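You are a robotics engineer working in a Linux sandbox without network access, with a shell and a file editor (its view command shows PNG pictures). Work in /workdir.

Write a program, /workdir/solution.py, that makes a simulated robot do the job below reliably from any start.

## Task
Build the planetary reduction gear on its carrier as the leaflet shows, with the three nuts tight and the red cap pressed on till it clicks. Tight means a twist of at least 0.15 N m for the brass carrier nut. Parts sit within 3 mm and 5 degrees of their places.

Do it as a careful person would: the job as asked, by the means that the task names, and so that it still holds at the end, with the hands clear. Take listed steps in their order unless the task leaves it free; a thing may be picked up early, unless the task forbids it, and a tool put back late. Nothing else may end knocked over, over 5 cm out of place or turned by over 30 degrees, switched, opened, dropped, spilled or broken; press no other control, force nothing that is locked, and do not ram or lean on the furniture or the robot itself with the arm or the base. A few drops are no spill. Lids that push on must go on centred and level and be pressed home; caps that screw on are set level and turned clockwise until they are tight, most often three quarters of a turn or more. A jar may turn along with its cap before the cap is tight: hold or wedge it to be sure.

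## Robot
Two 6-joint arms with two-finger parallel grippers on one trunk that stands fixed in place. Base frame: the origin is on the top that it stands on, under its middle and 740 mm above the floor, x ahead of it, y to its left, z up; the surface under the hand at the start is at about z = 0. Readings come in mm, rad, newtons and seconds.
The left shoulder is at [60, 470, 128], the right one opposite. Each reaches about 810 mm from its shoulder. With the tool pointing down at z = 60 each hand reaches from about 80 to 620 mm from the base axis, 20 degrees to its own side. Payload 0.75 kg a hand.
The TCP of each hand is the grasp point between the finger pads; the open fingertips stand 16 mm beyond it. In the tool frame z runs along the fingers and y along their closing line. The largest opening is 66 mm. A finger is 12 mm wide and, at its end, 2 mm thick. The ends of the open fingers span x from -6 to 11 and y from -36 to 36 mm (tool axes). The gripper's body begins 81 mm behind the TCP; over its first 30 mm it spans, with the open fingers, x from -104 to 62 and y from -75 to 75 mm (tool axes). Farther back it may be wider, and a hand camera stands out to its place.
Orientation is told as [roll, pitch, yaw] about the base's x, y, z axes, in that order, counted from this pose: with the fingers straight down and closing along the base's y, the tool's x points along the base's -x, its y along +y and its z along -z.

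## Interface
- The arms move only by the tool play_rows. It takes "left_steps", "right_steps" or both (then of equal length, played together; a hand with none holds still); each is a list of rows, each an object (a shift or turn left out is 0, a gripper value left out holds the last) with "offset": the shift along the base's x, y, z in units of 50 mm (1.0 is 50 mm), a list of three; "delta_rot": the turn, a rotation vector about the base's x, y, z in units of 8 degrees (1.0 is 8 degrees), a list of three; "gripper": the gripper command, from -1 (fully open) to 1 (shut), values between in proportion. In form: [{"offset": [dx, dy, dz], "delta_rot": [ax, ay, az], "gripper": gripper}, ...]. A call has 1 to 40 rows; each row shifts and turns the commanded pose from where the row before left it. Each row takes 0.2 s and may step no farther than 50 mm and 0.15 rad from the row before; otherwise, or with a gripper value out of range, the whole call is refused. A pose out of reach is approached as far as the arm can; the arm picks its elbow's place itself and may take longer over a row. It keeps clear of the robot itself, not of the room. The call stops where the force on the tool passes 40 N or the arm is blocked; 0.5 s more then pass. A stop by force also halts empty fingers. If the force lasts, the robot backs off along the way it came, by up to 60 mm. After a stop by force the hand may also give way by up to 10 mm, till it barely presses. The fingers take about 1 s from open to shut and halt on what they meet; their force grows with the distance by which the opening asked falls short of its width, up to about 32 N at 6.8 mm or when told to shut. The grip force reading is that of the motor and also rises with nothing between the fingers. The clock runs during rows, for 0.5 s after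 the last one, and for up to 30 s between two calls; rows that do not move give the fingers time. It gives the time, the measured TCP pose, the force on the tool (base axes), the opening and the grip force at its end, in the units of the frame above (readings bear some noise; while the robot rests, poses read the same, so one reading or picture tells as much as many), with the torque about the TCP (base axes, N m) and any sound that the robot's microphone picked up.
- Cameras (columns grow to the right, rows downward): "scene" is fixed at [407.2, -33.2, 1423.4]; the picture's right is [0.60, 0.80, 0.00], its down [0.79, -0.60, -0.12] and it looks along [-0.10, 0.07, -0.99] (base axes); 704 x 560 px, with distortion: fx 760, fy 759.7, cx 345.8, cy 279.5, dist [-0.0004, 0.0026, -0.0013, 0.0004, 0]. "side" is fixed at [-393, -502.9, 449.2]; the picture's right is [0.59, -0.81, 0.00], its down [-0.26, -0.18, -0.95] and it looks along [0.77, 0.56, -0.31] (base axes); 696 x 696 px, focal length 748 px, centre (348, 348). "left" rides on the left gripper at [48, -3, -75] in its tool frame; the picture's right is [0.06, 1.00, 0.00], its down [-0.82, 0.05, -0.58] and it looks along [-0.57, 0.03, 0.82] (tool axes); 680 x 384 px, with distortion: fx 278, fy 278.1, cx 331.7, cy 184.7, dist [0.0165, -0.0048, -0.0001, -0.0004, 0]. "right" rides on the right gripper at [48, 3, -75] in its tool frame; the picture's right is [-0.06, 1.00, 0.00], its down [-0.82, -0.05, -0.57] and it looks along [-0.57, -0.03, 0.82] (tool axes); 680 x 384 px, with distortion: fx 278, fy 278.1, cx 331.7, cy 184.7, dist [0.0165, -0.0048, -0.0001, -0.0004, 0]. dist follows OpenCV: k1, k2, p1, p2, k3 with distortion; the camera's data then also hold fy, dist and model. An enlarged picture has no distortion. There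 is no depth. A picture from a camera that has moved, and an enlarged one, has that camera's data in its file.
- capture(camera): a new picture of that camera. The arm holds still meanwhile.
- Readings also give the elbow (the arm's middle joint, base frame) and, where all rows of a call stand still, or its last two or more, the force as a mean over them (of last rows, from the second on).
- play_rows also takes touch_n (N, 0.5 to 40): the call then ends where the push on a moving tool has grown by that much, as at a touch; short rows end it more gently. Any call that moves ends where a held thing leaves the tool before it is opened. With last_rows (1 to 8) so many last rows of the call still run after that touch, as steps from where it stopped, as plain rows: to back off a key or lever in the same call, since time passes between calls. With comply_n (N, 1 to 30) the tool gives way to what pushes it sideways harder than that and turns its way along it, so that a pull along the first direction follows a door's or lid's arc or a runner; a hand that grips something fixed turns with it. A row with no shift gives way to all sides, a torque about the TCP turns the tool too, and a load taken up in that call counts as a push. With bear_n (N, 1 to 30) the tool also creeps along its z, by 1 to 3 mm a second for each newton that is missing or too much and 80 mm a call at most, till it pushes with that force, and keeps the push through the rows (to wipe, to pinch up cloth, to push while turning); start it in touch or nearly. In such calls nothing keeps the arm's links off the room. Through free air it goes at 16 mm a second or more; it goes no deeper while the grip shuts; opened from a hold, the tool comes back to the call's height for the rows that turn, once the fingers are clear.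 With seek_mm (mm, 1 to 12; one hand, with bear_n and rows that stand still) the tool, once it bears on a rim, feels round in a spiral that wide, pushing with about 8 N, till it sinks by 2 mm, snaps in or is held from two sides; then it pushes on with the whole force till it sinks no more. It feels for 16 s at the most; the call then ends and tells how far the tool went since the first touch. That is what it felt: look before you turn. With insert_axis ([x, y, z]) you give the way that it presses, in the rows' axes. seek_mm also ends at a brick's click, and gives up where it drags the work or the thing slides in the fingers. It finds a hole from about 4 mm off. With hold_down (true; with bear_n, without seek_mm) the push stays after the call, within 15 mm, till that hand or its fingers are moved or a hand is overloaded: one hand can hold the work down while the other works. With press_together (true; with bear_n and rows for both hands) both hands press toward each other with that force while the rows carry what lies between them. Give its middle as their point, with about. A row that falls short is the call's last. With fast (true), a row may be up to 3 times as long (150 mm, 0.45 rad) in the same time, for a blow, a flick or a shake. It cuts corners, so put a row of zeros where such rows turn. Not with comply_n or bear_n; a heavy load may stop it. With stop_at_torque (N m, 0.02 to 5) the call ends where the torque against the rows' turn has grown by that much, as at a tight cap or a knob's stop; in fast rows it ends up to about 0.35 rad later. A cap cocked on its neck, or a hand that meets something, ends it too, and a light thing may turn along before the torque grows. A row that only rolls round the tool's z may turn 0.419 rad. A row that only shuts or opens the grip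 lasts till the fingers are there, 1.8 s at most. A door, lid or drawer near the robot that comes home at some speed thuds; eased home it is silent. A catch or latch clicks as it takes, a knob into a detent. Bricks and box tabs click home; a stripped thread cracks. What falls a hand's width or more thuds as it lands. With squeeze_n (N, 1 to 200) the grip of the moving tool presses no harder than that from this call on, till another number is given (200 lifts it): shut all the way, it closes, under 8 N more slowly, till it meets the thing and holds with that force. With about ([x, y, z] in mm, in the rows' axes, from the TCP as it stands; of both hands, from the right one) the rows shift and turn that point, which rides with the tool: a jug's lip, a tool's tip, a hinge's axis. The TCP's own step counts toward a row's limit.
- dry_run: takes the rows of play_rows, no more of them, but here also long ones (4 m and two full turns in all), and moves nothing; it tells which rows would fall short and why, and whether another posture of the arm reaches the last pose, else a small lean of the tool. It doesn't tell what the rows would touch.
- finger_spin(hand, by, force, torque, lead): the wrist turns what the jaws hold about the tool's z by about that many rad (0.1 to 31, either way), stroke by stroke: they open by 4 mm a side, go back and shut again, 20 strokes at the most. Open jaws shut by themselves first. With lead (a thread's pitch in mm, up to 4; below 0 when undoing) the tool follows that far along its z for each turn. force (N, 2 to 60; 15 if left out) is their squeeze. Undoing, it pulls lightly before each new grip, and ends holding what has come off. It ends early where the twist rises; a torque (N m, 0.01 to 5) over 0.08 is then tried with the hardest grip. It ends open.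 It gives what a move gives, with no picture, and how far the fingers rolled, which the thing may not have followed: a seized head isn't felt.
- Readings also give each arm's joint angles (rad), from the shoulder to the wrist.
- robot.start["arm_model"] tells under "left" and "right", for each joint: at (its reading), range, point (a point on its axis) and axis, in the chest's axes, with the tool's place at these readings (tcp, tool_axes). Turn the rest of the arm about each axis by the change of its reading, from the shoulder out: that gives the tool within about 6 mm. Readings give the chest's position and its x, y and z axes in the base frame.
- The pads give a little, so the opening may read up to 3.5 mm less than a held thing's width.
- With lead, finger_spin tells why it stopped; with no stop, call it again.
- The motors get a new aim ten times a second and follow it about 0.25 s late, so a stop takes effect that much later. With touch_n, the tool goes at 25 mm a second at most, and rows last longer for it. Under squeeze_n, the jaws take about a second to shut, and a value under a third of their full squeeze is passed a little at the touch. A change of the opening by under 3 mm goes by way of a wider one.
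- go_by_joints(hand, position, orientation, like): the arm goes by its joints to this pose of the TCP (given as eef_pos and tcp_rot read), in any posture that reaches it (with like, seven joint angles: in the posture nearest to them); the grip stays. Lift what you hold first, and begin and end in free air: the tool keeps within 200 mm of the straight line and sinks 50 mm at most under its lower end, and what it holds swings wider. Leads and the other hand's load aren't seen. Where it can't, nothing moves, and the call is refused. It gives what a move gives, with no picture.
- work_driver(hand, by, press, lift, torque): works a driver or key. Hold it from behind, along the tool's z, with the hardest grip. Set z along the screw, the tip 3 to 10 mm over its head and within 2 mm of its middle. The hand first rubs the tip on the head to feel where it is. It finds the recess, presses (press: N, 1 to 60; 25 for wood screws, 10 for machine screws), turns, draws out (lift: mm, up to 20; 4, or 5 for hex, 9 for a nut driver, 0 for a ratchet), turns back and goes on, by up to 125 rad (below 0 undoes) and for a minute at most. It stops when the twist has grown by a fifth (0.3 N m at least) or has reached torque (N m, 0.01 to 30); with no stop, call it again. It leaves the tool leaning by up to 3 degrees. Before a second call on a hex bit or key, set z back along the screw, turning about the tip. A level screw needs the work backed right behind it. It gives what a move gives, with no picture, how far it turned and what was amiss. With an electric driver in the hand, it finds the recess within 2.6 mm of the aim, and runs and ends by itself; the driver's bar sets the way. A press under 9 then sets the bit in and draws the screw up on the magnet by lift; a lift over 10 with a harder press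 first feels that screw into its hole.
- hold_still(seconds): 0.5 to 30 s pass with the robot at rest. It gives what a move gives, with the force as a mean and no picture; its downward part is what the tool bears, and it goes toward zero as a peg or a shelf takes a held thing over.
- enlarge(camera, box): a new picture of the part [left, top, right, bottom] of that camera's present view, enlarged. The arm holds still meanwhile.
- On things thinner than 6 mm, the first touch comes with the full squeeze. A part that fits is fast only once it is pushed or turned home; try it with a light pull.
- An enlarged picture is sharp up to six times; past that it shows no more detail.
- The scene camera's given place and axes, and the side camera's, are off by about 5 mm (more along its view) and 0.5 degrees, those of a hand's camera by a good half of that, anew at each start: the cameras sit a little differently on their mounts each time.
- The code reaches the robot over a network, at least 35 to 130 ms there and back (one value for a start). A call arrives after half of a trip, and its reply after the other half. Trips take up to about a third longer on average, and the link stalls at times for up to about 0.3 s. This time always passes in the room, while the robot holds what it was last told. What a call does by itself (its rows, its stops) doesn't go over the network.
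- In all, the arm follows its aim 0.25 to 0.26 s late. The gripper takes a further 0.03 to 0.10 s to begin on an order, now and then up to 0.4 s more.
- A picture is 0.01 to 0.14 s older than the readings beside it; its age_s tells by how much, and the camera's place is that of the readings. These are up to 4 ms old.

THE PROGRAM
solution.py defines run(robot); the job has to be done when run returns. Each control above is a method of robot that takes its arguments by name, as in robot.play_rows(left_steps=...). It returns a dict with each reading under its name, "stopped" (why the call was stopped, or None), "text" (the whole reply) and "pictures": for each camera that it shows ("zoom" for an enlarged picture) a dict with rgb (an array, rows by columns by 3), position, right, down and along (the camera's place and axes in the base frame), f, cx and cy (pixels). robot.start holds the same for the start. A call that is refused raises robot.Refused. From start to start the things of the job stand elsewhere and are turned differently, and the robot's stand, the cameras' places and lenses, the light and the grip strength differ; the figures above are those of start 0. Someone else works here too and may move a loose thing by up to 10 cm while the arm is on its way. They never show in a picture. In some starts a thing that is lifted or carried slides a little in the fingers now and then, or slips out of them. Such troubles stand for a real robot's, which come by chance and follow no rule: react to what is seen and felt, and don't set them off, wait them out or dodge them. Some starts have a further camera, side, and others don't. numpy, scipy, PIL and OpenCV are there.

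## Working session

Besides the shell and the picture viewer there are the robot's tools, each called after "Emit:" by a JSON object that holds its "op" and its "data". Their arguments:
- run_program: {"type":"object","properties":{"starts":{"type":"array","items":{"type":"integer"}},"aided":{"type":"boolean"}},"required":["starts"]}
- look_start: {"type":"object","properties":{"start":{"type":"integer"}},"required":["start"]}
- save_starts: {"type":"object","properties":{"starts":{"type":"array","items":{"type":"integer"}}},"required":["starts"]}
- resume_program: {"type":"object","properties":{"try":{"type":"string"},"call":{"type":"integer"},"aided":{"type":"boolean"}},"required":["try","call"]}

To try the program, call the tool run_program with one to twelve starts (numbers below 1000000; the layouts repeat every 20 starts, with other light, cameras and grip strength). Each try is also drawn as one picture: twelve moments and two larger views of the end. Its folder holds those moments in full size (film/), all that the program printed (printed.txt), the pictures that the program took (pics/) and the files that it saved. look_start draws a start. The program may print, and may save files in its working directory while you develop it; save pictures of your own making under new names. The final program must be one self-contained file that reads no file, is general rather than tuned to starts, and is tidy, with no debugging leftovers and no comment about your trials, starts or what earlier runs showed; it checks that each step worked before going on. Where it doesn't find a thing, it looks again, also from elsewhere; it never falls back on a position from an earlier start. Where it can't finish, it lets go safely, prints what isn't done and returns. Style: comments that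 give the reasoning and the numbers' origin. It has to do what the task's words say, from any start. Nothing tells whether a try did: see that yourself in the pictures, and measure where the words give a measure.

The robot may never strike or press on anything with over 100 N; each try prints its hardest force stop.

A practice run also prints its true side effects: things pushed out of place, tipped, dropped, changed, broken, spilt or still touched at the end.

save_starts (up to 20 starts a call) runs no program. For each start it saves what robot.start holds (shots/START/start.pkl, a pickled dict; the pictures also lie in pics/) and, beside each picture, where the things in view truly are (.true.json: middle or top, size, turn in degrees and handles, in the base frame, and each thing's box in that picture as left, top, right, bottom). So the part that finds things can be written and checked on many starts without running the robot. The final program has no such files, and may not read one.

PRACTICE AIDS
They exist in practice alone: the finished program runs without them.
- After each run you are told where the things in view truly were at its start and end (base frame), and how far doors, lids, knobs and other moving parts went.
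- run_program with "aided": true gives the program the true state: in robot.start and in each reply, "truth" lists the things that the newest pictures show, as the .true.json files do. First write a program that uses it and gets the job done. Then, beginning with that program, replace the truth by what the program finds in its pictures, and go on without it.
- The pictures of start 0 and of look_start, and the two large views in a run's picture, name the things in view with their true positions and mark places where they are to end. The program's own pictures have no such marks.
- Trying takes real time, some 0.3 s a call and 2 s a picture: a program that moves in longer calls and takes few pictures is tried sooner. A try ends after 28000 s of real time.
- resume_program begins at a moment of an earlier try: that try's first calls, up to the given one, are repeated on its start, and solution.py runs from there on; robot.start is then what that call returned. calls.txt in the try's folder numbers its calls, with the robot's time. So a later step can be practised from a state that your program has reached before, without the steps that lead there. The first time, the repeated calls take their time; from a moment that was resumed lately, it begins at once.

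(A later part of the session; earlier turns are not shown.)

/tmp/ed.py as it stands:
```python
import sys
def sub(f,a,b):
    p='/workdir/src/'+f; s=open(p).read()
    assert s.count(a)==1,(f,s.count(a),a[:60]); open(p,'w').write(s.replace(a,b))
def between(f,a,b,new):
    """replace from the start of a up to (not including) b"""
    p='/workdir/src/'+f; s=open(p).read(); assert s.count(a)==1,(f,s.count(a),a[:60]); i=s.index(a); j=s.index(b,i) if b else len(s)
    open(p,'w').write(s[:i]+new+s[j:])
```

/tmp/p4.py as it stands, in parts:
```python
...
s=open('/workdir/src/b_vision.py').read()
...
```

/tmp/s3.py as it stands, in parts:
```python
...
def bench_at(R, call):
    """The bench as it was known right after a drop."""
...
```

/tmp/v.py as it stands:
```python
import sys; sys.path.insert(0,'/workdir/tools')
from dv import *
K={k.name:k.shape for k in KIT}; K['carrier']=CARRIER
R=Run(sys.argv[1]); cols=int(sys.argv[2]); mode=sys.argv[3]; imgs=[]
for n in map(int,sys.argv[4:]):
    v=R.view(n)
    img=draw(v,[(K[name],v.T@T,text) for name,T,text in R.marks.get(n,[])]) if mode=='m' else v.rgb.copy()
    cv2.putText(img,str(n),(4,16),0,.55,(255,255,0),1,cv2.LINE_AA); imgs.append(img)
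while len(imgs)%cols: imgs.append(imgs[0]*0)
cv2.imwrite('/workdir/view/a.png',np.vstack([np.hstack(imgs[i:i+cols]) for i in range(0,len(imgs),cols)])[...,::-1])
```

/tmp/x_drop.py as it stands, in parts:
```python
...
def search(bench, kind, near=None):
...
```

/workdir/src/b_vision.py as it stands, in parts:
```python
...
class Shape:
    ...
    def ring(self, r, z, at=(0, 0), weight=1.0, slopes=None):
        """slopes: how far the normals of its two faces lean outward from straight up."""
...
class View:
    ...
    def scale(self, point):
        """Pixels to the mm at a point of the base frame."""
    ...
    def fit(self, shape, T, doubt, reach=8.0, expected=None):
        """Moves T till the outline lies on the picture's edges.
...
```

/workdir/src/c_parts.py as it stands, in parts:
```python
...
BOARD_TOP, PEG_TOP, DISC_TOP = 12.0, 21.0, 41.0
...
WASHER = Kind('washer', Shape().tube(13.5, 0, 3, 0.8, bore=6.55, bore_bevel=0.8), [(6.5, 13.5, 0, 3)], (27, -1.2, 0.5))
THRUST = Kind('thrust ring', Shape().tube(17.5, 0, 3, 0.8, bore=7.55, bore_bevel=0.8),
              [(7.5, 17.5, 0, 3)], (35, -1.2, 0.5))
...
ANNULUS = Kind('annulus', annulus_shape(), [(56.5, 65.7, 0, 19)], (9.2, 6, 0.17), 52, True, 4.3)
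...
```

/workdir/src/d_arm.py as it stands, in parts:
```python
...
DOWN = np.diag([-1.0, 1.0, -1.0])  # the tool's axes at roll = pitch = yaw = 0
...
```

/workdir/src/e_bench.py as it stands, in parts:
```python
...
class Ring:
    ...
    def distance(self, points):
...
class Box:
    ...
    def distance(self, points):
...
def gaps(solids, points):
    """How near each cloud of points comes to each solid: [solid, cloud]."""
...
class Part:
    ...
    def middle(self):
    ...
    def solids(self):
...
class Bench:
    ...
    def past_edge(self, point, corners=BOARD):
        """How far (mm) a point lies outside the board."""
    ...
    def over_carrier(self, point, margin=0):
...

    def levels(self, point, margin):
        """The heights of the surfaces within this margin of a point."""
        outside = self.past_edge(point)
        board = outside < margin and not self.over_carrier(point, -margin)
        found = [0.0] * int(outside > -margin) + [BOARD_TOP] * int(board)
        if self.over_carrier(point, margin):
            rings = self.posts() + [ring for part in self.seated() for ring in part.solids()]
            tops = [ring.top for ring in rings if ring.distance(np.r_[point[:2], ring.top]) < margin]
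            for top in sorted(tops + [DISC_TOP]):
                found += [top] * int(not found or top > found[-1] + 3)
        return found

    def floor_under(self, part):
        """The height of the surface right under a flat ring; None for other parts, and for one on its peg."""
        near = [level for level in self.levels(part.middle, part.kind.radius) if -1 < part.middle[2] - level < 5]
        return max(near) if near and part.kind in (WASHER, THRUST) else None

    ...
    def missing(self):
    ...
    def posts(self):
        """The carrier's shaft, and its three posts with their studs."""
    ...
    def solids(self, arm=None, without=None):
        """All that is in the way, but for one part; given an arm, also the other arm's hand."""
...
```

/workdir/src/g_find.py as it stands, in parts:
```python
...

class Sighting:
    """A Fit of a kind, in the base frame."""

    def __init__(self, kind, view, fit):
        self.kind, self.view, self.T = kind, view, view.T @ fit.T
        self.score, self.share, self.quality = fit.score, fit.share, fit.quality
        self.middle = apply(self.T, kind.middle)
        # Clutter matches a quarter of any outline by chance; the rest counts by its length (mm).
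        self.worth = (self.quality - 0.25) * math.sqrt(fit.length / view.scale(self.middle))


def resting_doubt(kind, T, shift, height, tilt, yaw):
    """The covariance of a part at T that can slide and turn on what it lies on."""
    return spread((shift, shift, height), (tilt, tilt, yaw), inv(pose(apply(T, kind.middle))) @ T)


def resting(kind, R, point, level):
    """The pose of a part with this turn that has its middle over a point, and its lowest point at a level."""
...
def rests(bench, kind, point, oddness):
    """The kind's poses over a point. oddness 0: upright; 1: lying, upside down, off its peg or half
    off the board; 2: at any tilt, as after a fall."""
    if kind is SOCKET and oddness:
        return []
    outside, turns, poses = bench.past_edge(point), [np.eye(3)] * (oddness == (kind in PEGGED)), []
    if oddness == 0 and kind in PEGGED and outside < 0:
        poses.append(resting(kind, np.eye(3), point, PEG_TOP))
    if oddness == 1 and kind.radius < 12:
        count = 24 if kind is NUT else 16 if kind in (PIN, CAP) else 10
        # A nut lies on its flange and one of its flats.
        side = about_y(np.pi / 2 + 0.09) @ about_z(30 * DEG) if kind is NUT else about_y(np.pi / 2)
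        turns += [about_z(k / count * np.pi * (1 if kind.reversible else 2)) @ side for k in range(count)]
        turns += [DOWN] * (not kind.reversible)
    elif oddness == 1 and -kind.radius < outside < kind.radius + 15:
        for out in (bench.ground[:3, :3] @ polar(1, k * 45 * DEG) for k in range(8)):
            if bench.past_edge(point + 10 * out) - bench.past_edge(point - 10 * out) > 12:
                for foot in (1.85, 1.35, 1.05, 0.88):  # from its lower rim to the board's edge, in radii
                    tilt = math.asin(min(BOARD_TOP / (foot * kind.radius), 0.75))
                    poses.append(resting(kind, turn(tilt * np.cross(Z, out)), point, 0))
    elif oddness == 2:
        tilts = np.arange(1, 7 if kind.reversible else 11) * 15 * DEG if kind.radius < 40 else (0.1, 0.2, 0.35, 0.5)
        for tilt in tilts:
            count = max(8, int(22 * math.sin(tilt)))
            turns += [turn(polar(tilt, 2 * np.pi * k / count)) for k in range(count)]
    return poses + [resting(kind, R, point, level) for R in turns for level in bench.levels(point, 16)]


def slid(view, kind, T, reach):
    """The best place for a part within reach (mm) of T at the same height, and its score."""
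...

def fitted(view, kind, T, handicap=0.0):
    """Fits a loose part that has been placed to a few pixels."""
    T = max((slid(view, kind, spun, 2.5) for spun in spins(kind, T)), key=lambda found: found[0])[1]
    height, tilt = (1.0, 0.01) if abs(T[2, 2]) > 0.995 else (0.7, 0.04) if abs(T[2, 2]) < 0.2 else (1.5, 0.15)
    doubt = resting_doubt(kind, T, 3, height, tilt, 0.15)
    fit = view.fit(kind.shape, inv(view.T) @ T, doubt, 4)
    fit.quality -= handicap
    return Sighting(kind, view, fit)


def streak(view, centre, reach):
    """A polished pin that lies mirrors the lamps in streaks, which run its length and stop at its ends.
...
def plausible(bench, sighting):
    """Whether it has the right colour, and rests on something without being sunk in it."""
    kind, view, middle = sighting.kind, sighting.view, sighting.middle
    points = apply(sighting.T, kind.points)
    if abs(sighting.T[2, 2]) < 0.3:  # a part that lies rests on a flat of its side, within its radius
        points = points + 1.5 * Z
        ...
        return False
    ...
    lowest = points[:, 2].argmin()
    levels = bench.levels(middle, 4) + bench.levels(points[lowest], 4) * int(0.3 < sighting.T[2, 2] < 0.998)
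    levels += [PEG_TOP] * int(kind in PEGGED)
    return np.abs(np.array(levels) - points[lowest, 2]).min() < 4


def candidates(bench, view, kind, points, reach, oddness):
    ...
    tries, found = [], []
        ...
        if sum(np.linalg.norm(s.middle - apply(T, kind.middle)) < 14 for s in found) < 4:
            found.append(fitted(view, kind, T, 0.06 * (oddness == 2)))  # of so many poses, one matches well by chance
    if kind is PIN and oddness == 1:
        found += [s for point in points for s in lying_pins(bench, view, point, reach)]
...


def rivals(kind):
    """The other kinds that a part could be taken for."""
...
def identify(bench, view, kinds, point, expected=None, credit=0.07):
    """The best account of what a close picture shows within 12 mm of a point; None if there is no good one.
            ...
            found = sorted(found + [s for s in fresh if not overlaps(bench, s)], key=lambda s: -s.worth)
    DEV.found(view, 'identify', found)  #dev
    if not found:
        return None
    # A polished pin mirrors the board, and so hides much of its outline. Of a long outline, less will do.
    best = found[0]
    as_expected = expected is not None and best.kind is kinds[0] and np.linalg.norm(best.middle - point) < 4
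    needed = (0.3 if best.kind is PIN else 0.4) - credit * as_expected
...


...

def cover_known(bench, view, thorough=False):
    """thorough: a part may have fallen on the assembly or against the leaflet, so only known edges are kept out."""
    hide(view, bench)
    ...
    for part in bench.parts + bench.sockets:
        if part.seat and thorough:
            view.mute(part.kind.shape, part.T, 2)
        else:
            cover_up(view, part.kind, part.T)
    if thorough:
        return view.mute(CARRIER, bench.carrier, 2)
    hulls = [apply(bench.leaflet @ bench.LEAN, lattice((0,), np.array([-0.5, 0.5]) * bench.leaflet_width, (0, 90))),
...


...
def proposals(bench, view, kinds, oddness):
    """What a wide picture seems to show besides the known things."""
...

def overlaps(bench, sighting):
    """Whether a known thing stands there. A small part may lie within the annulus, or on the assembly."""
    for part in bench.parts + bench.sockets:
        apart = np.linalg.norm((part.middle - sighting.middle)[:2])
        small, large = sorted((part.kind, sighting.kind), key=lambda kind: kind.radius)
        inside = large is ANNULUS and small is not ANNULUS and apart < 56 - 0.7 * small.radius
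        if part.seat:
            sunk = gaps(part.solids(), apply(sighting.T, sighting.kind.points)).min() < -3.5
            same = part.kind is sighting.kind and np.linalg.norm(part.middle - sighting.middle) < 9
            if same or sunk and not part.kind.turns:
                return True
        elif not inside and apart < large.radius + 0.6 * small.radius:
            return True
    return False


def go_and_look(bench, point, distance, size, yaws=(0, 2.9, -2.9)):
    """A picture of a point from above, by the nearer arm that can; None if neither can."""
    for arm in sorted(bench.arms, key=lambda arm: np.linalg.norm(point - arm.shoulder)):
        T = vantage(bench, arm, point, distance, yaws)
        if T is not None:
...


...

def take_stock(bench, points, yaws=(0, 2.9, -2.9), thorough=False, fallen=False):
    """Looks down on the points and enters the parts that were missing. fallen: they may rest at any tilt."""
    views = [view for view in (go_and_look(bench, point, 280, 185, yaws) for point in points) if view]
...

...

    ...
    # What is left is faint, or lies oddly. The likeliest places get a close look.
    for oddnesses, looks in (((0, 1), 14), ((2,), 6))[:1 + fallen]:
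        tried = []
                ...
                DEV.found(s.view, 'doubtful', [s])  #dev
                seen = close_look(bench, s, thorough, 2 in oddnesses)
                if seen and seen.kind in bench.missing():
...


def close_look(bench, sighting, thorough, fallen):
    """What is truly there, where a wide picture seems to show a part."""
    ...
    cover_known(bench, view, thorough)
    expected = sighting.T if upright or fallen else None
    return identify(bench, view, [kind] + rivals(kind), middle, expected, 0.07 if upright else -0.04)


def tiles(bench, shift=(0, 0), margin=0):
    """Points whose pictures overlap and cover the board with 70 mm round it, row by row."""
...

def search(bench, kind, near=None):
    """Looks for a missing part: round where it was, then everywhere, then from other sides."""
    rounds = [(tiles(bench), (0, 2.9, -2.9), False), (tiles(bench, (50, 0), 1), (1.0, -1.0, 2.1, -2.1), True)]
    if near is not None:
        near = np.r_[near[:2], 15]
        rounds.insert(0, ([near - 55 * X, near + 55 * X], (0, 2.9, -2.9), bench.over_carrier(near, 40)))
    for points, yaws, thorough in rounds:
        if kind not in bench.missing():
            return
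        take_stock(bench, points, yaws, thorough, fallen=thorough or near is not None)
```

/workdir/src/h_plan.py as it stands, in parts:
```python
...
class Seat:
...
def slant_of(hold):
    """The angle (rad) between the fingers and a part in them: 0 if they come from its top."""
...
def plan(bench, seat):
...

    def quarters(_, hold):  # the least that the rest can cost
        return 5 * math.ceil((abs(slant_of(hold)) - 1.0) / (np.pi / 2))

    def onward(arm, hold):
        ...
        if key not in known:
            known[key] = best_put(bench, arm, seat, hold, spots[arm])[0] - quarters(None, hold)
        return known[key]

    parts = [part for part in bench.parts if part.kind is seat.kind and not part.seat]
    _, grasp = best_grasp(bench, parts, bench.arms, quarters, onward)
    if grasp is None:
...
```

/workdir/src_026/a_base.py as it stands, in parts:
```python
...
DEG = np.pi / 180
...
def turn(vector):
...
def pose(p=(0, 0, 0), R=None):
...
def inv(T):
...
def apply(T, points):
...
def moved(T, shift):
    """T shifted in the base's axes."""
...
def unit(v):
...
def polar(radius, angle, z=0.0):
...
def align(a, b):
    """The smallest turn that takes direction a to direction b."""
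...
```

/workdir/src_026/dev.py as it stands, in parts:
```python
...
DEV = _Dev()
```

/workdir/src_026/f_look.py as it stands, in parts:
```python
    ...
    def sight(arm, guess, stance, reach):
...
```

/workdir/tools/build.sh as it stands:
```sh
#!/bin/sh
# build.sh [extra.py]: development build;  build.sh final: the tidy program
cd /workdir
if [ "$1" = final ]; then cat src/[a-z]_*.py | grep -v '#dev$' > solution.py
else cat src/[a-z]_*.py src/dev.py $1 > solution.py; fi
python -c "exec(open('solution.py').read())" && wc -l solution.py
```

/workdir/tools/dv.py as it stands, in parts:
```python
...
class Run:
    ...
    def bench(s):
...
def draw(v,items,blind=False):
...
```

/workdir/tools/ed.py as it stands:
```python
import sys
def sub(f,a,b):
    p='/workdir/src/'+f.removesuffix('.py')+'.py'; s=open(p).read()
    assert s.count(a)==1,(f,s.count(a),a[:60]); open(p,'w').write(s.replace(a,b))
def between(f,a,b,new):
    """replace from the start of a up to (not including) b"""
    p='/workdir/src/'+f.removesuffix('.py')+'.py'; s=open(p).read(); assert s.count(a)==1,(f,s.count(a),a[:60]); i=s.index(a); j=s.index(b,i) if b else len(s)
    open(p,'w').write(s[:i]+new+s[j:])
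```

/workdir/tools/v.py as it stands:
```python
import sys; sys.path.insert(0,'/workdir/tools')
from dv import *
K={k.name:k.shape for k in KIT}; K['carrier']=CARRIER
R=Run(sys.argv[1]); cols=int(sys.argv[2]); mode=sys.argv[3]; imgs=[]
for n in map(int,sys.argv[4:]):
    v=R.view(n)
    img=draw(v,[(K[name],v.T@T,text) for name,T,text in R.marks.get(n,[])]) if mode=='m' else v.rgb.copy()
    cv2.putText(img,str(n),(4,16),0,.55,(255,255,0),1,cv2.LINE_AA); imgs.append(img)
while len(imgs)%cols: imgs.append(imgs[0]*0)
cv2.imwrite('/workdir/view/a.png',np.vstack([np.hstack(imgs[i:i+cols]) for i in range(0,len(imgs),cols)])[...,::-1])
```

```bash
cd /workdir; python tools/v.py 027_start124 2 m 401 403 409 411; n=$(grep -n "^548 doubtful" runs/027_start124/out.txt | cut -d: -f1); tail -n +$n runs/027_start124/out.txt | grep -v "dry ok\|doubtful\|  stage\|  settle\|  gear\|  carrier" | cut -c1-170 | head -50
```

```text
551 identify v551 nut [ 47.5 375.4  13.2] t72 q0.19 s0.49 w-0.7 | pin [ 69.3 376.2   6. ] t89 q0.14 s0.28 w-1.2
554 identify v554 nut [178.3 492.5  14.6] t106 q0.21 s0.54 w-0.4 | pin [173.9 477.5   6. ] t89 q0.15 s0.29 w-1.1
557 identify v557 cage [ 398.3 -386.     9.6] t101 q0.22 s0.42 w-0.3 | pin [ 400.3 -390.5    5.3] t99 q0.21 s0.25 w-0.4
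559 identify v559 cage [ 336.9 -327.     9.4] t93 q0.23 s0.44 w-0.3 | nut [ 334.8 -330.6   10.5] t93 q0.21 s0.41 w-0.5
562 identify v562 nut [  -7.6 -396.    13. ] t74 q0.19 s0.49 w-0.7 | pin [  -4.8 -390.2    6. ] t91 q0.15 s0.28 w-1.1
565 identify v565 nut [209.6 307.7  20.3] t86 q0.07 s0.25 w-1.8 | planet [187.9 312.8  34.5] t67 q0.08 s0.13 w-3.2
565 plan planet 5.75 [158.04 214.89  14.62] left
567 identify v567 planet [157.  215.   15.2] t20 q0.56 s0.62 w5.5 | planet [153.9 215.9  10.2] t0 q0.10 s0.16 w-2.6
567 grasp left planet 0.17 53.6 tilt 11.26 slant 9.0 [-1.32  0.14  2.19  0.24  0.81 -1.56]
571   shut 38.6 [ 0.47  0.31 -0.58]
573 insert left planet tilt 8.94 [-0.93  0.65  1.18 -0.17  1.41 -1.08] [-0.32  0.02  0.28]
574   hold v574 planet 0.72 0.59 0.64 [ 0.12  0.04 -1.42  0.27  0.96  0.82]
586   hold v586 planet 0.6 0.45 0.52 [-0.11  0.02  0.01  0.05  0.46  0.02]
601   hold v601 planet 0.64 0.52 0.57 [-0.89  0.28  1.    0.88  1.85  0.01]
612 SETBACK the planet does not go into its place
614 insert left planet tilt 5.52 [-1.04  0.53  1.36  0.04  1.19  2.34] [ 0.8  -1.03  0.01]
615   hold v615 planet 0.78 0.73 0.74 [ 0.74 -0.16 -1.09  0.1   0.05 -0.4 ]
627   hold v627 planet 0.77 0.71 0.74 [ 0.18 -0.06  0.1  -0.3  -0.61  0.01]
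640   hold v640 planet 0.76 0.67 0.71 [ 0.2  -0.09  0.01 -0.42 -0.57  0.07]
651 SETBACK the planet does not go into its place
653 insert left planet tilt 6.71 [-0.95  0.63  1.2  -0.13  1.38 -1.08] [-0.18  0.76  0.49]
654   hold v654 planet 0.63 0.5 0.56 [ 0.08  0.    0.1   0.02 -0.2   0.07]
666   hold v666 planet 0.63 0.47 0.53 [-0.96  0.32  1.21  1.1   1.56  0.19]
678   hold v678 planet 0.62 0.47 0.53 [ 0.72 -0.19 -1.13 -0.02  0.09 -0.29]
689 SETBACK the planet does not go into its place
691 insert left planet tilt 5.17 [-1.05  0.59  1.26  0.06  1.3   1.58] [ 1.23  0.11 -0.51]
692   hold v692 planet 0.7 0.61 0.65 [-0.09  0.11  0.34  0.24 -0.19 -0.12]
706   hold v706 planet 0.69 0.58 0.63 [-0.04 -0.05  0.1  -0.33 -0.13  0.03]
718   hold v718 planet 0.69 0.6 0.64 [ 0.05 -0.1   0.   -0.46 -0.22  0.01]
732 SETBACK the planet does not go into its place
734 insert left planet tilt 5.72 [-0.97  0.66  1.15 -0.09  1.42 -0.57] [-0.54 -0.36 -1.43]
735   hold v735 planet 0.75 0.63 0.69 [-0.15 -0.14  0.07 -0.74  0.25  0.07]
749   hold v749 planet 0.71 0.54 0.63 [ 0.02  0.08 -0.09  0.22  0.26  0.02]
761   hold v761 planet 0.72 0.59 0.66 [-0.01 -0.01  0.03  0.01  0.25 -0.04]
772 SETBACK the planet does not go into its place
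775   hold v775 planet 0.7 0.56 0.63 [-0.06  0.05 -0.03  0.17  0.42 -0.04]
777 set down left [398.57 217.92  12.  ] [-0. -0.  1.] 0 [0.66 0.41 0.4 ]
780 plan planet 7.89 [399.23 218.33  20.  ] left
782 identify v782 planet [399.4 217.8  20.7] t0 q0.66 s0.75 w6.8
782 grasp left planet 0.28 53.6 tilt 17.95 slant -18.0 [-0.47  0.56  1.57 -0.39  1.05  1.72]
786   shut 38.6 [-0.86 -0.16  0.49]
788 insert left planet tilt 18.15 [-0.89  0.72  1.08 -0.28  1.56  2.21] [-0.77 -0.02  0.88]
789   hold v789 planet 0.72 0.55 0.63 [ 0.13  0.06 -0.09 -0.19 -0.1   0.07]
801   hold v801 planet 0.73 0.57 0.65 [-0.01 -0.03 -0.05  0.03  0.01 -0.05]
816   hold v816 planet 0.74 0.6 0.67 [ 0.05  0.13  0.07  0.07 -0.01 -0.02]
830 SETBACK the planet does not go into its place
832 insert left planet tilt 18.16 [-1.08  0.44  1.52  0.21  0.96 -0.88] [ 1.33  0.32 -0.15]
833   hold v833 planet 0.8 0.69 0.74 [ 0.09  0.11 -0.    0.07 -0.05  0.09]
846   hold v846 planet 0.79 0.68 0.73 [ 0.16  0.21 -0.07  0.16 -0.28  0.  ]
858   hold v858 planet 0.79 0.67 0.73 [ 0.23  0.31 -0.01  0.59 -0.51 -0.05]
```

View /workdir/view/a.png

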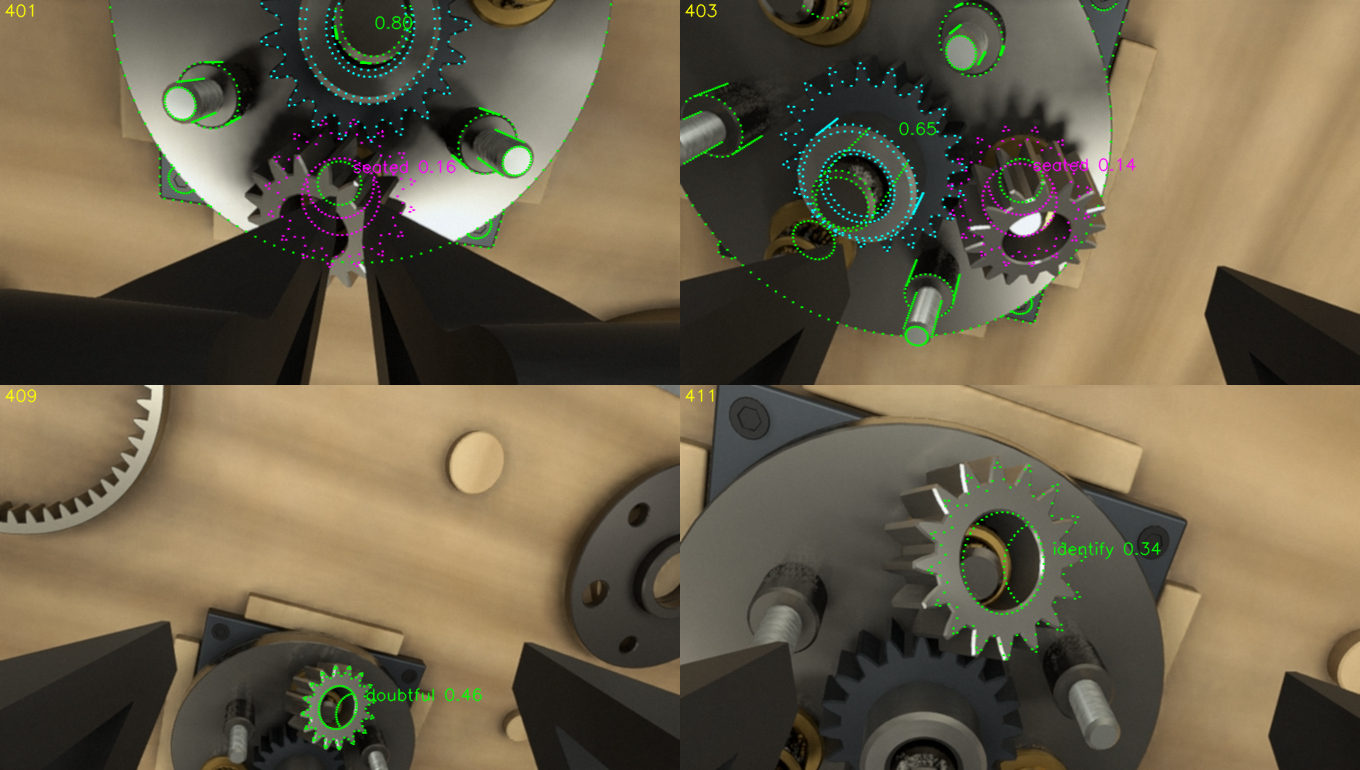

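```bash
cd /workdir; n=$(grep -n "FORCED DROP nut" runs/027_start129/out.txt | tail -1| cut -d: -f1); tail -n +$((n-4)) runs/027_start129/out.txt | grep -v "dry ok\|  stage\|  settle\|  gear\|  carrier" | cut -c1-150 | head -24; echo; grep -n "enter\|====" runs/027_start129/out.txt | tail -8 | cut -c1-150; echo; n=$(grep -n "passed its limit" runs/027_start131/out.txt | head -1| cut -d: -f1); tail -n +$((n-14)) runs/027_start131/out.txt | cut -c1-170 | head -24
```

```text
707 identify v707 nut [283.5 -38.2  21.1] t0 q0.69 s0.73 w5.4 | nut [283.1 -34.9  22.8] t92 q0.18 s0.21 w-0.8
707 grasp left nut 0.46 34 tilt 0.72 slant 0.0 [-1.16  1.03  0.7   0.03  1.44  0.15]
711   shut 18.1 [ 0.27  0.7  -1.94]
714 FORCED DROP nut 10 24 [-22.26 -91.02  56.35] 0.0
714 SETBACK forced drop of the nut
720 doubtful v720 nut [340.8  -5.5  21.8] t0 q0.29 s0.31 w0.5
723 identify v723 cage [345.3  -9.9  21.4] t1 q0.29 s0.35 w0.7 | nut [345.9 -10.6  21.7] t1 q0.19 s0.20 w-0.8
723 doubtful v720 nut [425.2 -73.6  22.4] t93 q0.32 s0.62 w0.1
725 identify v725 nut [413.9 -66.6  22.3] t94 q0.18 s0.35 w-0.8 | cage [431.  -60.5  21.2] t85 q0.17 s0.33 w-1.0
725 doubtful v720 nut [340.3 -60.8  21.9] t0 q0.25 s0.29 w-0.1
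727 identify v727 cage [344.1 -68.1  21.7] t0 q0.32 s0.38 w1.1 | cage [343.9 -67.3  23.4] t94 q0.24 s0.26 w-0.2
727 doubtful v720 nut [286.8  44.8  22.4] t94 q0.27 s0.53 w-0.4
730 identify v730 nut [280.8  45.   22.4] t93 q0.26 s0.50 w0.1 | pin [287.7  49.2  18. ] t89 q0.14 s0.28 w-1.2
730 doubtful v720 nut [337.4  44.4  22.4] t94 q0.26 s0.51 w-0.4
732 identify v732 nut [336.4  43.3  22.3] t98 q0.14 s0.28 w-1.0 | pin [340.1  48.5  18. ] t89 q0.13 s0.25 w-1.3
732 doubtful v718 nut [319.   44.7  22.4] t93 q0.26 s0.53 w-0.9
734 identify v734 nut [312.6  43.9  22.3] t98 q0.15 s0.28 w-1.0 | pin [321.8  49.   18.1] t89 q0.15 s0.29 w-1.1
734 doubtful v718 nut [226.6 151.9  22.3] t104 q0.26 s0.52 w-1.2
736 identify v736 pin [232.6 142.5  18.1] t89 q0.20 s0.40 w-0.5 | pin [239.7 152.2  27.8] t61 q0.15 s0.40 w-1.1
736 doubtful v720 nut [258.6  58.6  22.4] t93 q0.21 s0.43 w-1.2
738 identify v738 nut [261.1  59.4  22.5] t93 q0.23 s0.46 w-0.2 | cage [258.3  60.1  21.2] t89 q0.20 s0.37 w-0.6
738 doubtful v718 nut [226.   99.5  22.3] t104 q0.26 s0.53 w-1.3
740 identify v740 nut [228.2 102.5  17.8] t111 q0.22 s0.56 w-0.3 | pin [232.5 104.8  17.7] t90 q0.19 s0.38 w-0.6
740 doubtful v718 nut [306.7  -8.6  22.4] t98 q0.25 s0.31 w-1.3

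397:554 ==== step 12 planet clock 1282.8 wall 2585 cpu 452
421:576 ==== step 13 planet clock 1317.7 wall 2652 cpu 455
450:601 ==== step 14 annulus clock 1358.4 wall 2744 cpu 457
482:623 ==== step 15 cover clock 1393.7 wall 2825 cpu 460
505:650 ==== step 16 nut clock 1451.7 wall 2984 cpu 463
542:705 ==== step 17 nut clock 1571.2 wall 3339 cpu 467
727:1057 ==== step 18 nut clock 2749.2 wall 7096 cpu 2679
806:1261 ==== end clock 3402.3 wall 9555 cpu 4262

439   stage -1.2 0 [-0.01  0.58  1.24]
443   carrier v443 0.71 0.44 [ 0.48  0.08 -0.04  0.01  0.04  0.08]
443 confirm v443 cage 0.7 0.82 1 [-0.08 -0.27 -0.74  0.38  0.81  0.  ]
443 ==== step 9 cage clock 884.5 wall 2138 cpu 333
444   dry ok
444 plan cage 11.64 [213.51 313.82   8.23] left
446 identify v446 cage [213.5 313.8   8.2] t90 q0.59 s0.66 w4.4 | cage [213.  314.9   7.7] t86 q0.47 s0.55 w2.8
447   dry ok
447 grasp left cage 3.99 32.4 tilt 36.24 slant -54.0 [-0.51  0.43  2.01 -0.28  1.29 -0.36]
450   settle [-1.12 -0.05  1.31]
451   surprise 1.69 [ -8.33  10.74  -1.96 -12.14]
451   settle [1.78 1.6  3.34]
452   surprise 1.98 [ -9.28  13.92   3.41  -4.98 -15.26]
452   settle [1.57 1.49 3.04] gave up
453 STOPPED stopped in row 1 (left hand): the force on the tool passed its limit at 40 N (the readings are from after the stop); the commanded pose is now the measured on
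453 SETBACK stopped in row 1 (left hand): the force on the tool passed its limit at 40 N (the readings are from after the stop); the commanded pose is now the measured on
457   dry ok
457 plan cage 12.19 [213.49 313.79   8.23] left
459 identify v459 cage [212.4 314.3   8.7] t90 q0.59 s0.65 w4.5 | cage [212.8 313.1   9.5] t90 q0.39 s0.44 w1.5
460   dry ok
460 grasp left cage 0.45 32.4 tilt 0.03 slant -90.0 [-0.82 -0.    2.36  0.02  0.79  2.27]
463   settle [ 0.71 -0.65  0.03]
464   shut 16.0 [ 0.61 -0.45 -0.17]
468   hold v468 cage 0.68 0.53 0.61 [ 0.13  0.01 -0.35  0.36 -0.16 -0.  ]
```

```bash
cd /workdir; python tools/v.py 027_start129 2 r 718 720 730 738; ls runs/027_start129/film | tail -5
```

```text
07_1400s.png
08_1724s.png
09_2166s.png
10_3000s.png
11_3402s.png
```

View /workdir/view/a.png

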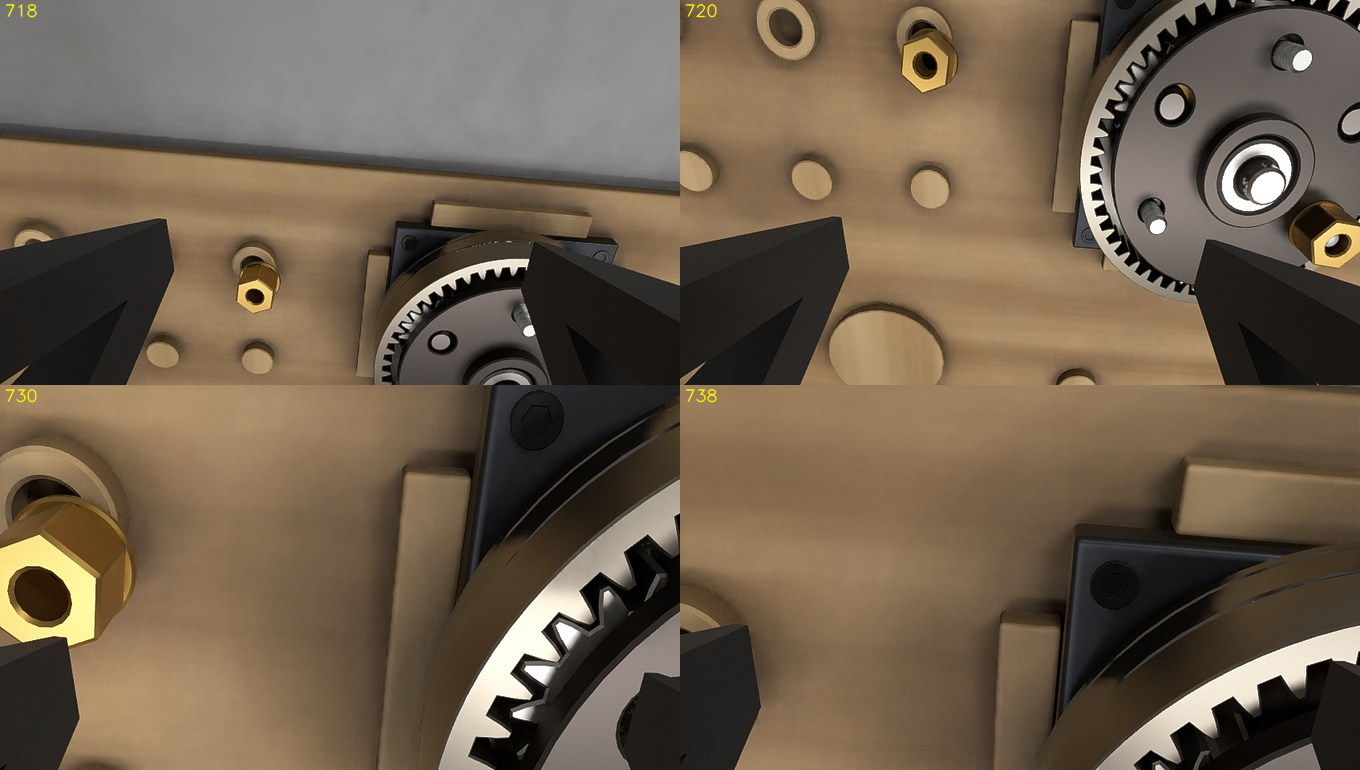

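```bash
cd /workdir; cat > /tmp/e8.py <<'EOF'
exec(open('/workdir/tools/ed.py').read())
between('e_bench','    def levels(','    def floor_under(','''    def levels(self, point, margin, piled=False):
        """The heights of the surfaces within this margin of a point. piled: also those that only
        a fallen part gets on: pegs, sockets, loose parts and the carrier's foot."""
        outside, tops = self.past_edge(point), [DISC_TOP] * int(self.over_carrier(point, margin))
        board = outside < margin and not self.over_carrier(point, -margin)
        found = [0.0] * int(outside > -margin) + [BOARD_TOP] * int(board)
        if tops or piled:
            things = [part for part in self.parts + self.sockets if part.seat or piled and part.T[2, 2] > 0.9]
            rings = self.posts() + [ring for part in things for ring in part.solids()]
            rings += (self.pegs + [Ring(self.ground, 66, 80, 0, 21)]) * piled
            tops += [ring.top for ring in rings if ring.distance(np.r_[point[:2], ring.top]) < margin]
        for top in sorted(tops):
            found += [top] * int(not found or top > found[-1] + 3)
        return found

''')
sub('e_bench','''        near = [level for level in self.levels(part.middle, part.kind.radius) if -1 < part.middle[2] - level < 5]
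        return max(near) if near and part.kind in (WASHER, THRUST) else None''',
'''        if part.kind not in (WASHER, THRUST):
            return None
        levels = self.levels(part.middle, part.kind.radius, piled=True)
        return max((level for level in levels if -1 < part.middle[2] - level < 5), default=None)''')
between('g_find','class Sighting:','def resting_doubt(','''class Sighting:
    """A Fit of a kind, in the base frame. fallen: it was allowed any pose, and of so many, one matches well by chance."""

    def __init__(self, kind, view, fit, fallen=False):
        self.kind, self.view, self.T, self.fallen = kind, view, view.T @ fit.T, fallen
        self.score, self.share, self.quality = fit.score, fit.share, fit.quality - 0.06 * fallen
        self.middle = apply(self.T, kind.middle)
        # Clutter matches a quarter of any outline by chance; the rest counts by its length (mm).
        self.worth = (self.quality - 0.25) * math.sqrt(fit.length / view.scale(self.middle))


''')
sub('g_find','''off the board; 2: at any tilt, as after a fall."""''','''off the board; 2: at any tilt and on any thing, as after a fall."""''')
sub('g_find','''        for tilt in tilts:
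''','''        turns += [np.eye(3)] + [DOWN] * (not kind.reversible)
        for tilt in tilts:
''')
sub('g_find','''    return poses + [resting(kind, R, point, level) for R in turns for level in bench.levels(point, 16)]''',
'''    return poses + [resting(kind, R, point, level) for level in bench.levels(point, 16, oddness == 2) for R in turns]''')
sub('g_find','def fitted(view, kind, T, handicap=0.0):','def fitted(view, kind, T, fallen=False):')
sub('g_find','''    fit = view.fit(kind.shape, inv(view.T) @ T, doubt, 4)
    fit.quality -= handicap
    return Sighting(kind, view, fit)
''','''    return Sighting(kind, view, view.fit(kind.shape, inv(view.T) @ T, doubt, 4), fallen)


def polished(sighting):
    """A tilted part has many poses that match in part, so its fit is begun anew from those round the best."""
    view, kind = sighting.view, sighting.kind
    for _ in range(4 * (0.2 < abs(sighting.T[2, 2]) < 0.97)):
        starts = [moved(sighting.T, mm * unit(sighting.middle - view.T[:3, 3])) for mm in (-10, -5, 5, 10)]
        starts += [sighting.T @ pose(kind.middle, turn(polar(0.15, k * 60 * DEG))) @ pose(-kind.middle) for k in range(6)]
        best = max((fitted(view, kind, T, sighting.fallen) for T in starts), key=lambda s: s.quality)
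        if best.quality < sighting.quality + 0.02:
            break
        sighting = best
    return sighting
''')
sub('g_find','''            found.append(fitted(view, kind, T, 0.06 * (oddness == 2)))  # of so many poses, one matches well by chance
''','''            found.append(fitted(view, kind, T, oddness == 2))
''')
sub('g_find','''    levels = bench.levels(middle, 4) + bench.levels(points[lowest], 4) * int(0.3 < sighting.T[2, 2] < 0.998)
''','''    levels = bench.levels(middle, 4 + 12 * sighting.fallen, sighting.fallen)
    levels += bench.levels(points[lowest], 4, sighting.fallen) * int(0.3 < sighting.T[2, 2] < 0.998)
''')
sub('g_find','''    DEV.found(view, 'identify', found)  #dev
    if not found:
        return None
''','''    if not found:
        return None
    found[0] = polished(found[0])
    DEV.found(view, 'identify', found)  #dev
''')
sub('g_find','''may have fallen on the assembly or against the leaflet, so only known edges are kept out."""''','''may have fallen on or against a known thing, so only that thing's edges are kept out."""''')
sub('g_find','        if part.seat and thorough:\n','        if thorough:\n')
between('g_find','def overlaps(','def go_and_look(','''def overlaps(bench, sighting):
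    """Whether a known thing stands there. A small part may lie within the annulus, and a fallen one on anything."""
    kind = sighting.kind
    for part in bench.parts + bench.sockets:
        apart = part.middle - sighting.middle
        if part.seat or sighting.fallen:
            sunk = gaps(part.solids(), apply(sighting.T, kind.points)).min() < -3.5
            nested = part.kind is not kind and (part.seat or part.kind is ANNULUS)
            least = 0.4 * sum(min(each.height, 2 * each.radius) for each in (kind, part.kind))
            if sunk and not (part.seat and part.kind.turns) or not nested and np.linalg.norm(apart) < max(least, 9):
                return True
        else:
            small, large = sorted((part.kind, kind), key=lambda each: each.radius)
            inside = large is ANNULUS and small is not ANNULUS and np.hypot(*apart[:2]) < 56 - 0.7 * small.radius
            if not inside and np.hypot(*apart[:2]) < large.radius + 0.6 * small.radius:
                return True
    return False


''')
sub('g_find','''thorough=False, fallen=False):
    """Looks down on the points and enters the parts that were missing. fallen: they may rest at any tilt."""''','''thorough=False):
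    """Looks down on the points and enters the parts that were missing. thorough: they may have fallen anywhere."""''')
sub('g_find','[:1 + fallen]:','[:1 + thorough]:')
sub('g_find','close_look(bench, s, thorough, 2 in oddnesses)','close_look(bench, s, thorough)')
sub('g_find','def close_look(bench, sighting, thorough, fallen):','def close_look(bench, sighting, thorough):')
sub('g_find','''    expected = sighting.T if upright or fallen else None
    return identify(bench, view, [kind] + rivals(kind), middle, expected, 0.07 if upright else -0.04)''',
'''    expected = sighting.T if upright or sighting.fallen else None
    return identify(bench, view, [kind] + rivals(kind), middle, expected, -0.04 if sighting.fallen else 0.07)''')
between('g_find','def search(',None,'''def search(bench, kind, near=None):
    """Looks for a missing part: round where it was, then everywhere. Each time a thorough look
    from other sides follows the plain one."""
    ahead, aside = (0, 2.9, -2.9), (1.0, -1.0, 2.1, -2.1)
    rounds = [(tiles(bench), ahead, False), (tiles(bench, (50, 0), 1), aside, True)]
    if near is not None:
        near = np.r_[near[:2], 15]
        rounds[:0] = [([near - 55 * X, near + 55 * X], ahead, bench.over_carrier(near, 40)),
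                      ([near - 55 * Y, near + 55 * Y], aside, True)]
    for points, yaws, thorough in rounds:
        if kind in bench.missing():
            take_stock(bench, points, yaws, thorough)
''')
sub('h_plan','''    def quarters(_, hold):  # the least that the rest can cost
        return 5 * math.ceil((abs(slant_of(hold)) - 1.0) / (np.pi / 2))
''','''    def quarters(hold):  # the least that the rest can cost
        return 5 * math.ceil((abs(slant_of(hold)) - 1.0) / (np.pi / 2))

    def bias(G, hold):  # a part that has fallen on the carrier goes first, as it is in the way
        return quarters(hold) + 30 * (not bench.over_carrier(G[:3, 3]))
''')
sub('h_plan','quarters(None, hold)','quarters(hold)')
sub('h_plan','bench.arms, quarters, onward)','bench.arms, bias, onward)')
EOF
python /tmp/e8.py; tools/build.sh; cat > /tmp/u6.py <<'EOF'
exec(open('/tmp/s3.py').read())
rows=[]
cases=[('027_start124',397,(409,411),(303,80,68)),('027_start129',714,(718,720,730),(283,-5,32)),('019_start108',161,(166,226),(220,54,15)),('019_start113',188,(193,198),(187,-38,26)),('019_start112',580,(586,928),(331,33,31))]
for name,call,ns,true in [cases[int(a)] for a in sys.argv[1:]]:
    R=Run(name); b,kind=bench_at(R,call); row=[]
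    for n in ns:
        v=R.view(n); cover_known(b,v,True); t0=time.time()
        if v.scale(true)>3.2: found=[s for s in [identify(b,v,[kind]+rivals(kind),np.array(true)+(3,4,0))] if s]
        else: found=[s for s in sorted(proposals(b,v,[kind],2),key=lambda s:-s.worth) if not overlaps(b,s)]
        print(name,n,'%.1fs'%(time.time()-t0),len(found),*['\n    %s %s t%d q%.2f s%.2f sh%.2f w%.1f'%(s.kind.name,np.round(s.middle-true,1),math.acos(s.T[2,2])/DEG,s.quality,s.score,s.share,s.worth) for s in found[:2]],flush=True)
EOF
(python /tmp/u6.py 0 2 3 > /tmp/u6a.txt 2>&1 &); python /tmp/u6.py 1 4; sleep 5; cat /tmp/u6a.txt
```

```text
2523 solution.py
027_start129 718 102.9s 19 
    nut [ 7.1  0.8 -9.4] t166 q0.37 s0.49 sh1.00 w0.8 
    nut [53.5 -0.4 -5.5] t33 q0.34 s0.43 sh1.00 w0.6
027_start129 720 154.0s 15 
    nut [ -4.7 -54.1   1.6] t157 q0.38 s0.49 sh0.86 w0.9 
    nut [ -5.8 -56.2   1.8] t145 q0.36 s0.49 sh0.70 w0.8
027_start129 730 13.2s 1 
    nut [ 4.   1.8 -0.2] t0 q0.59 s0.71 sh0.79 w3.8
019_start112 586 47.6s 5 
    planet [-8.   4.7  2.5] t60 q0.37 s0.54 sh1.00 w1.4 
    planet [-8.   4.8  2.5] t60 q0.37 s0.54 sh1.00 w1.3
019_start112 928 50.2s 5 
    planet [-8.4 -4.4  8.8] t42 q0.49 s0.59 sh0.98 w3.0 
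    planet [ 6.9 -1.4  2. ] t71 q0.43 s0.53 sh0.98 w0.7
027_start124 409 42.8s 2 
    planet [ -1.2 -15.3  -5.8] t57 q0.46 s0.59 sh0.81 w1.6 
    planet [ -1.1 -14.   -5.5] t53 q0.46 s0.54 sh0.83 w1.4
027_start124 411 17.5s 0
019_start108 166 21.2s 6 
    pin [1.9 0.4 0.8] t47 q0.45 s0.55 sh1.00 w1.6 
    pin [1.9 0.4 0.8] t47 q0.45 s0.55 sh1.00 w1.6
019_start108 226 7.1s 1 
    pin [ 2.5  0.6 -1.2] t48 q0.37 s0.47 sh1.00 w1.3
019_start113 193 22.8s 3 
    pin [14.9 16.1  4.9] t22 q0.26 s0.43 sh1.00 w-1.4 
    pin [12.8 15.9  5. ] t16 q0.21 s0.35 sh1.00 w-1.9
019_start113 198 11.5s 0
```

```bash
cd /workdir; cat > /tmp/u7.py <<'EOF'
exec(open('/tmp/s3.py').read())
R=Run('027_start124'); b,kind=bench_at(R,397); DEV.loud=1
v=R.view(411); cover_known(b,v,True)
T=v.T@[m for m in R.marks[411] if 'identify' in m[2]][-1][1]
print(b.levels(np.array([303,70,60.]),16,True))
d=lambda s:'%s t%d q%.2f s%.2f sh%.2f w%.1f low%.1f eye%.2f'%(np.round(s.middle,1),math.acos(s.T[2,2])/DEG,s.quality,s.score,s.share,s.worth,apply(s.T,kind.points)[:,2].min(),unit(inv(inv(v.T)@s.T)[:3,3])[2])
s=fitted(v,kind,T); print(d(s)); s=polished(s); print(d(s))
rng=np.random.default_rng(0); best=s
for k in range(300):
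    T2=moved(best.T@pose(kind.middle,turn(rng.normal(0,.15,3)))@pose(-kind.middle),rng.normal(0,6)*unit(best.middle-v.T[:3,3]))
    t=fitted(v,kind,slid(v,kind,T2,4)[1])
    if t.quality>best.quality: best=t
print(d(best), plausible(b,best), overlaps(b,best))
cv2.imwrite('/workdir/view/a.png',np.hstack([draw(v,[(kind.shape,s.T,'')],True),draw(v,[(kind.shape,best.T,'')])])[...,::-1])
EOF
python /tmp/u7.py
```

```text
[41.0, np.float64(44.540991754769045), np.float64(60.640991557297646), np.float64(67.04086787697628)]
[304.   66.7  60.7] t38 q0.35 s0.39 sh0.87 w1.6 low42.1 eye0.88
[304.   66.7  60.7] t38 q0.35 s0.39 sh0.87 w1.6 low42.1 eye0.88
[302.4  66.5  53.9] t35 q0.44 s0.52 sh0.79 w2.9 low35.8 eye0.91 False True
```

View /workdir/view/a.png

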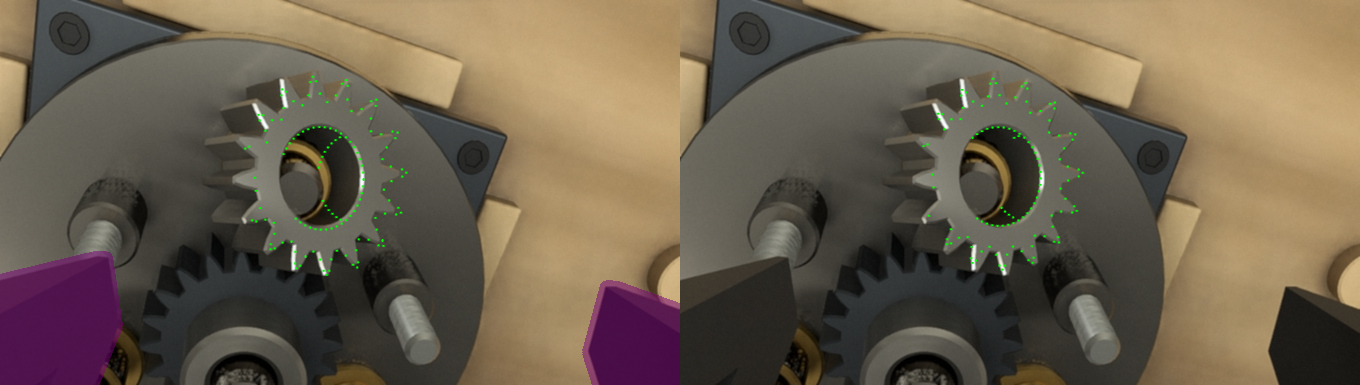

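```bash
cd /workdir; cat > /tmp/e9.py <<'EOF'
exec(open('/workdir/tools/ed.py').read())
between('g_find','def polished(','def streak(','''def polished(sighting):
    """A tilted part has many poses that match in part, so its fit is begun anew from those round
    the best, and from the one that is tilted the other way from the line of sight."""
    view, kind = sighting.view, sighting.kind
    for _ in range(4 * (0.2 < abs(sighting.T[2, 2]) < 0.97)):
        T, ray = sighting.T, unit(sighting.middle - view.T[:3, 3])
        top, over = pose(kind.height * Z), align(Z, -ray @ T[:3, :3])
        turns = [turn(polar(0.15, k * 60 * DEG)) for k in range(6)] + [over @ over]
        starts = [T @ top @ pose(R=R) @ inv(top) for R in turns] + [moved(T, mm * ray) for mm in (-10, -5, 5, 10)]
        best = max((fitted(view, kind, start, sighting.fallen) for start in starts), key=lambda s: s.quality)
        if best.quality < sighting.quality + 0.02:
            break
        sighting = best
    return sighting


''')
EOF
python /tmp/e9.py; python /tmp/u7.py
```

```text
[41.0, np.float64(44.540991754769045), np.float64(60.640991557297646), np.float64(67.04086787697628)]
[304.   66.7  60.7] t38 q0.35 s0.39 sh0.87 w1.6 low42.1 eye0.88
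[302.6  74.4  62.2] t30 q0.51 s0.64 sh0.98 w4.4 low45.1 eye0.87
[302.7  74.5  62.7] t30 q0.53 s0.64 sh0.98 w4.7 low45.6 eye0.87 True False
```

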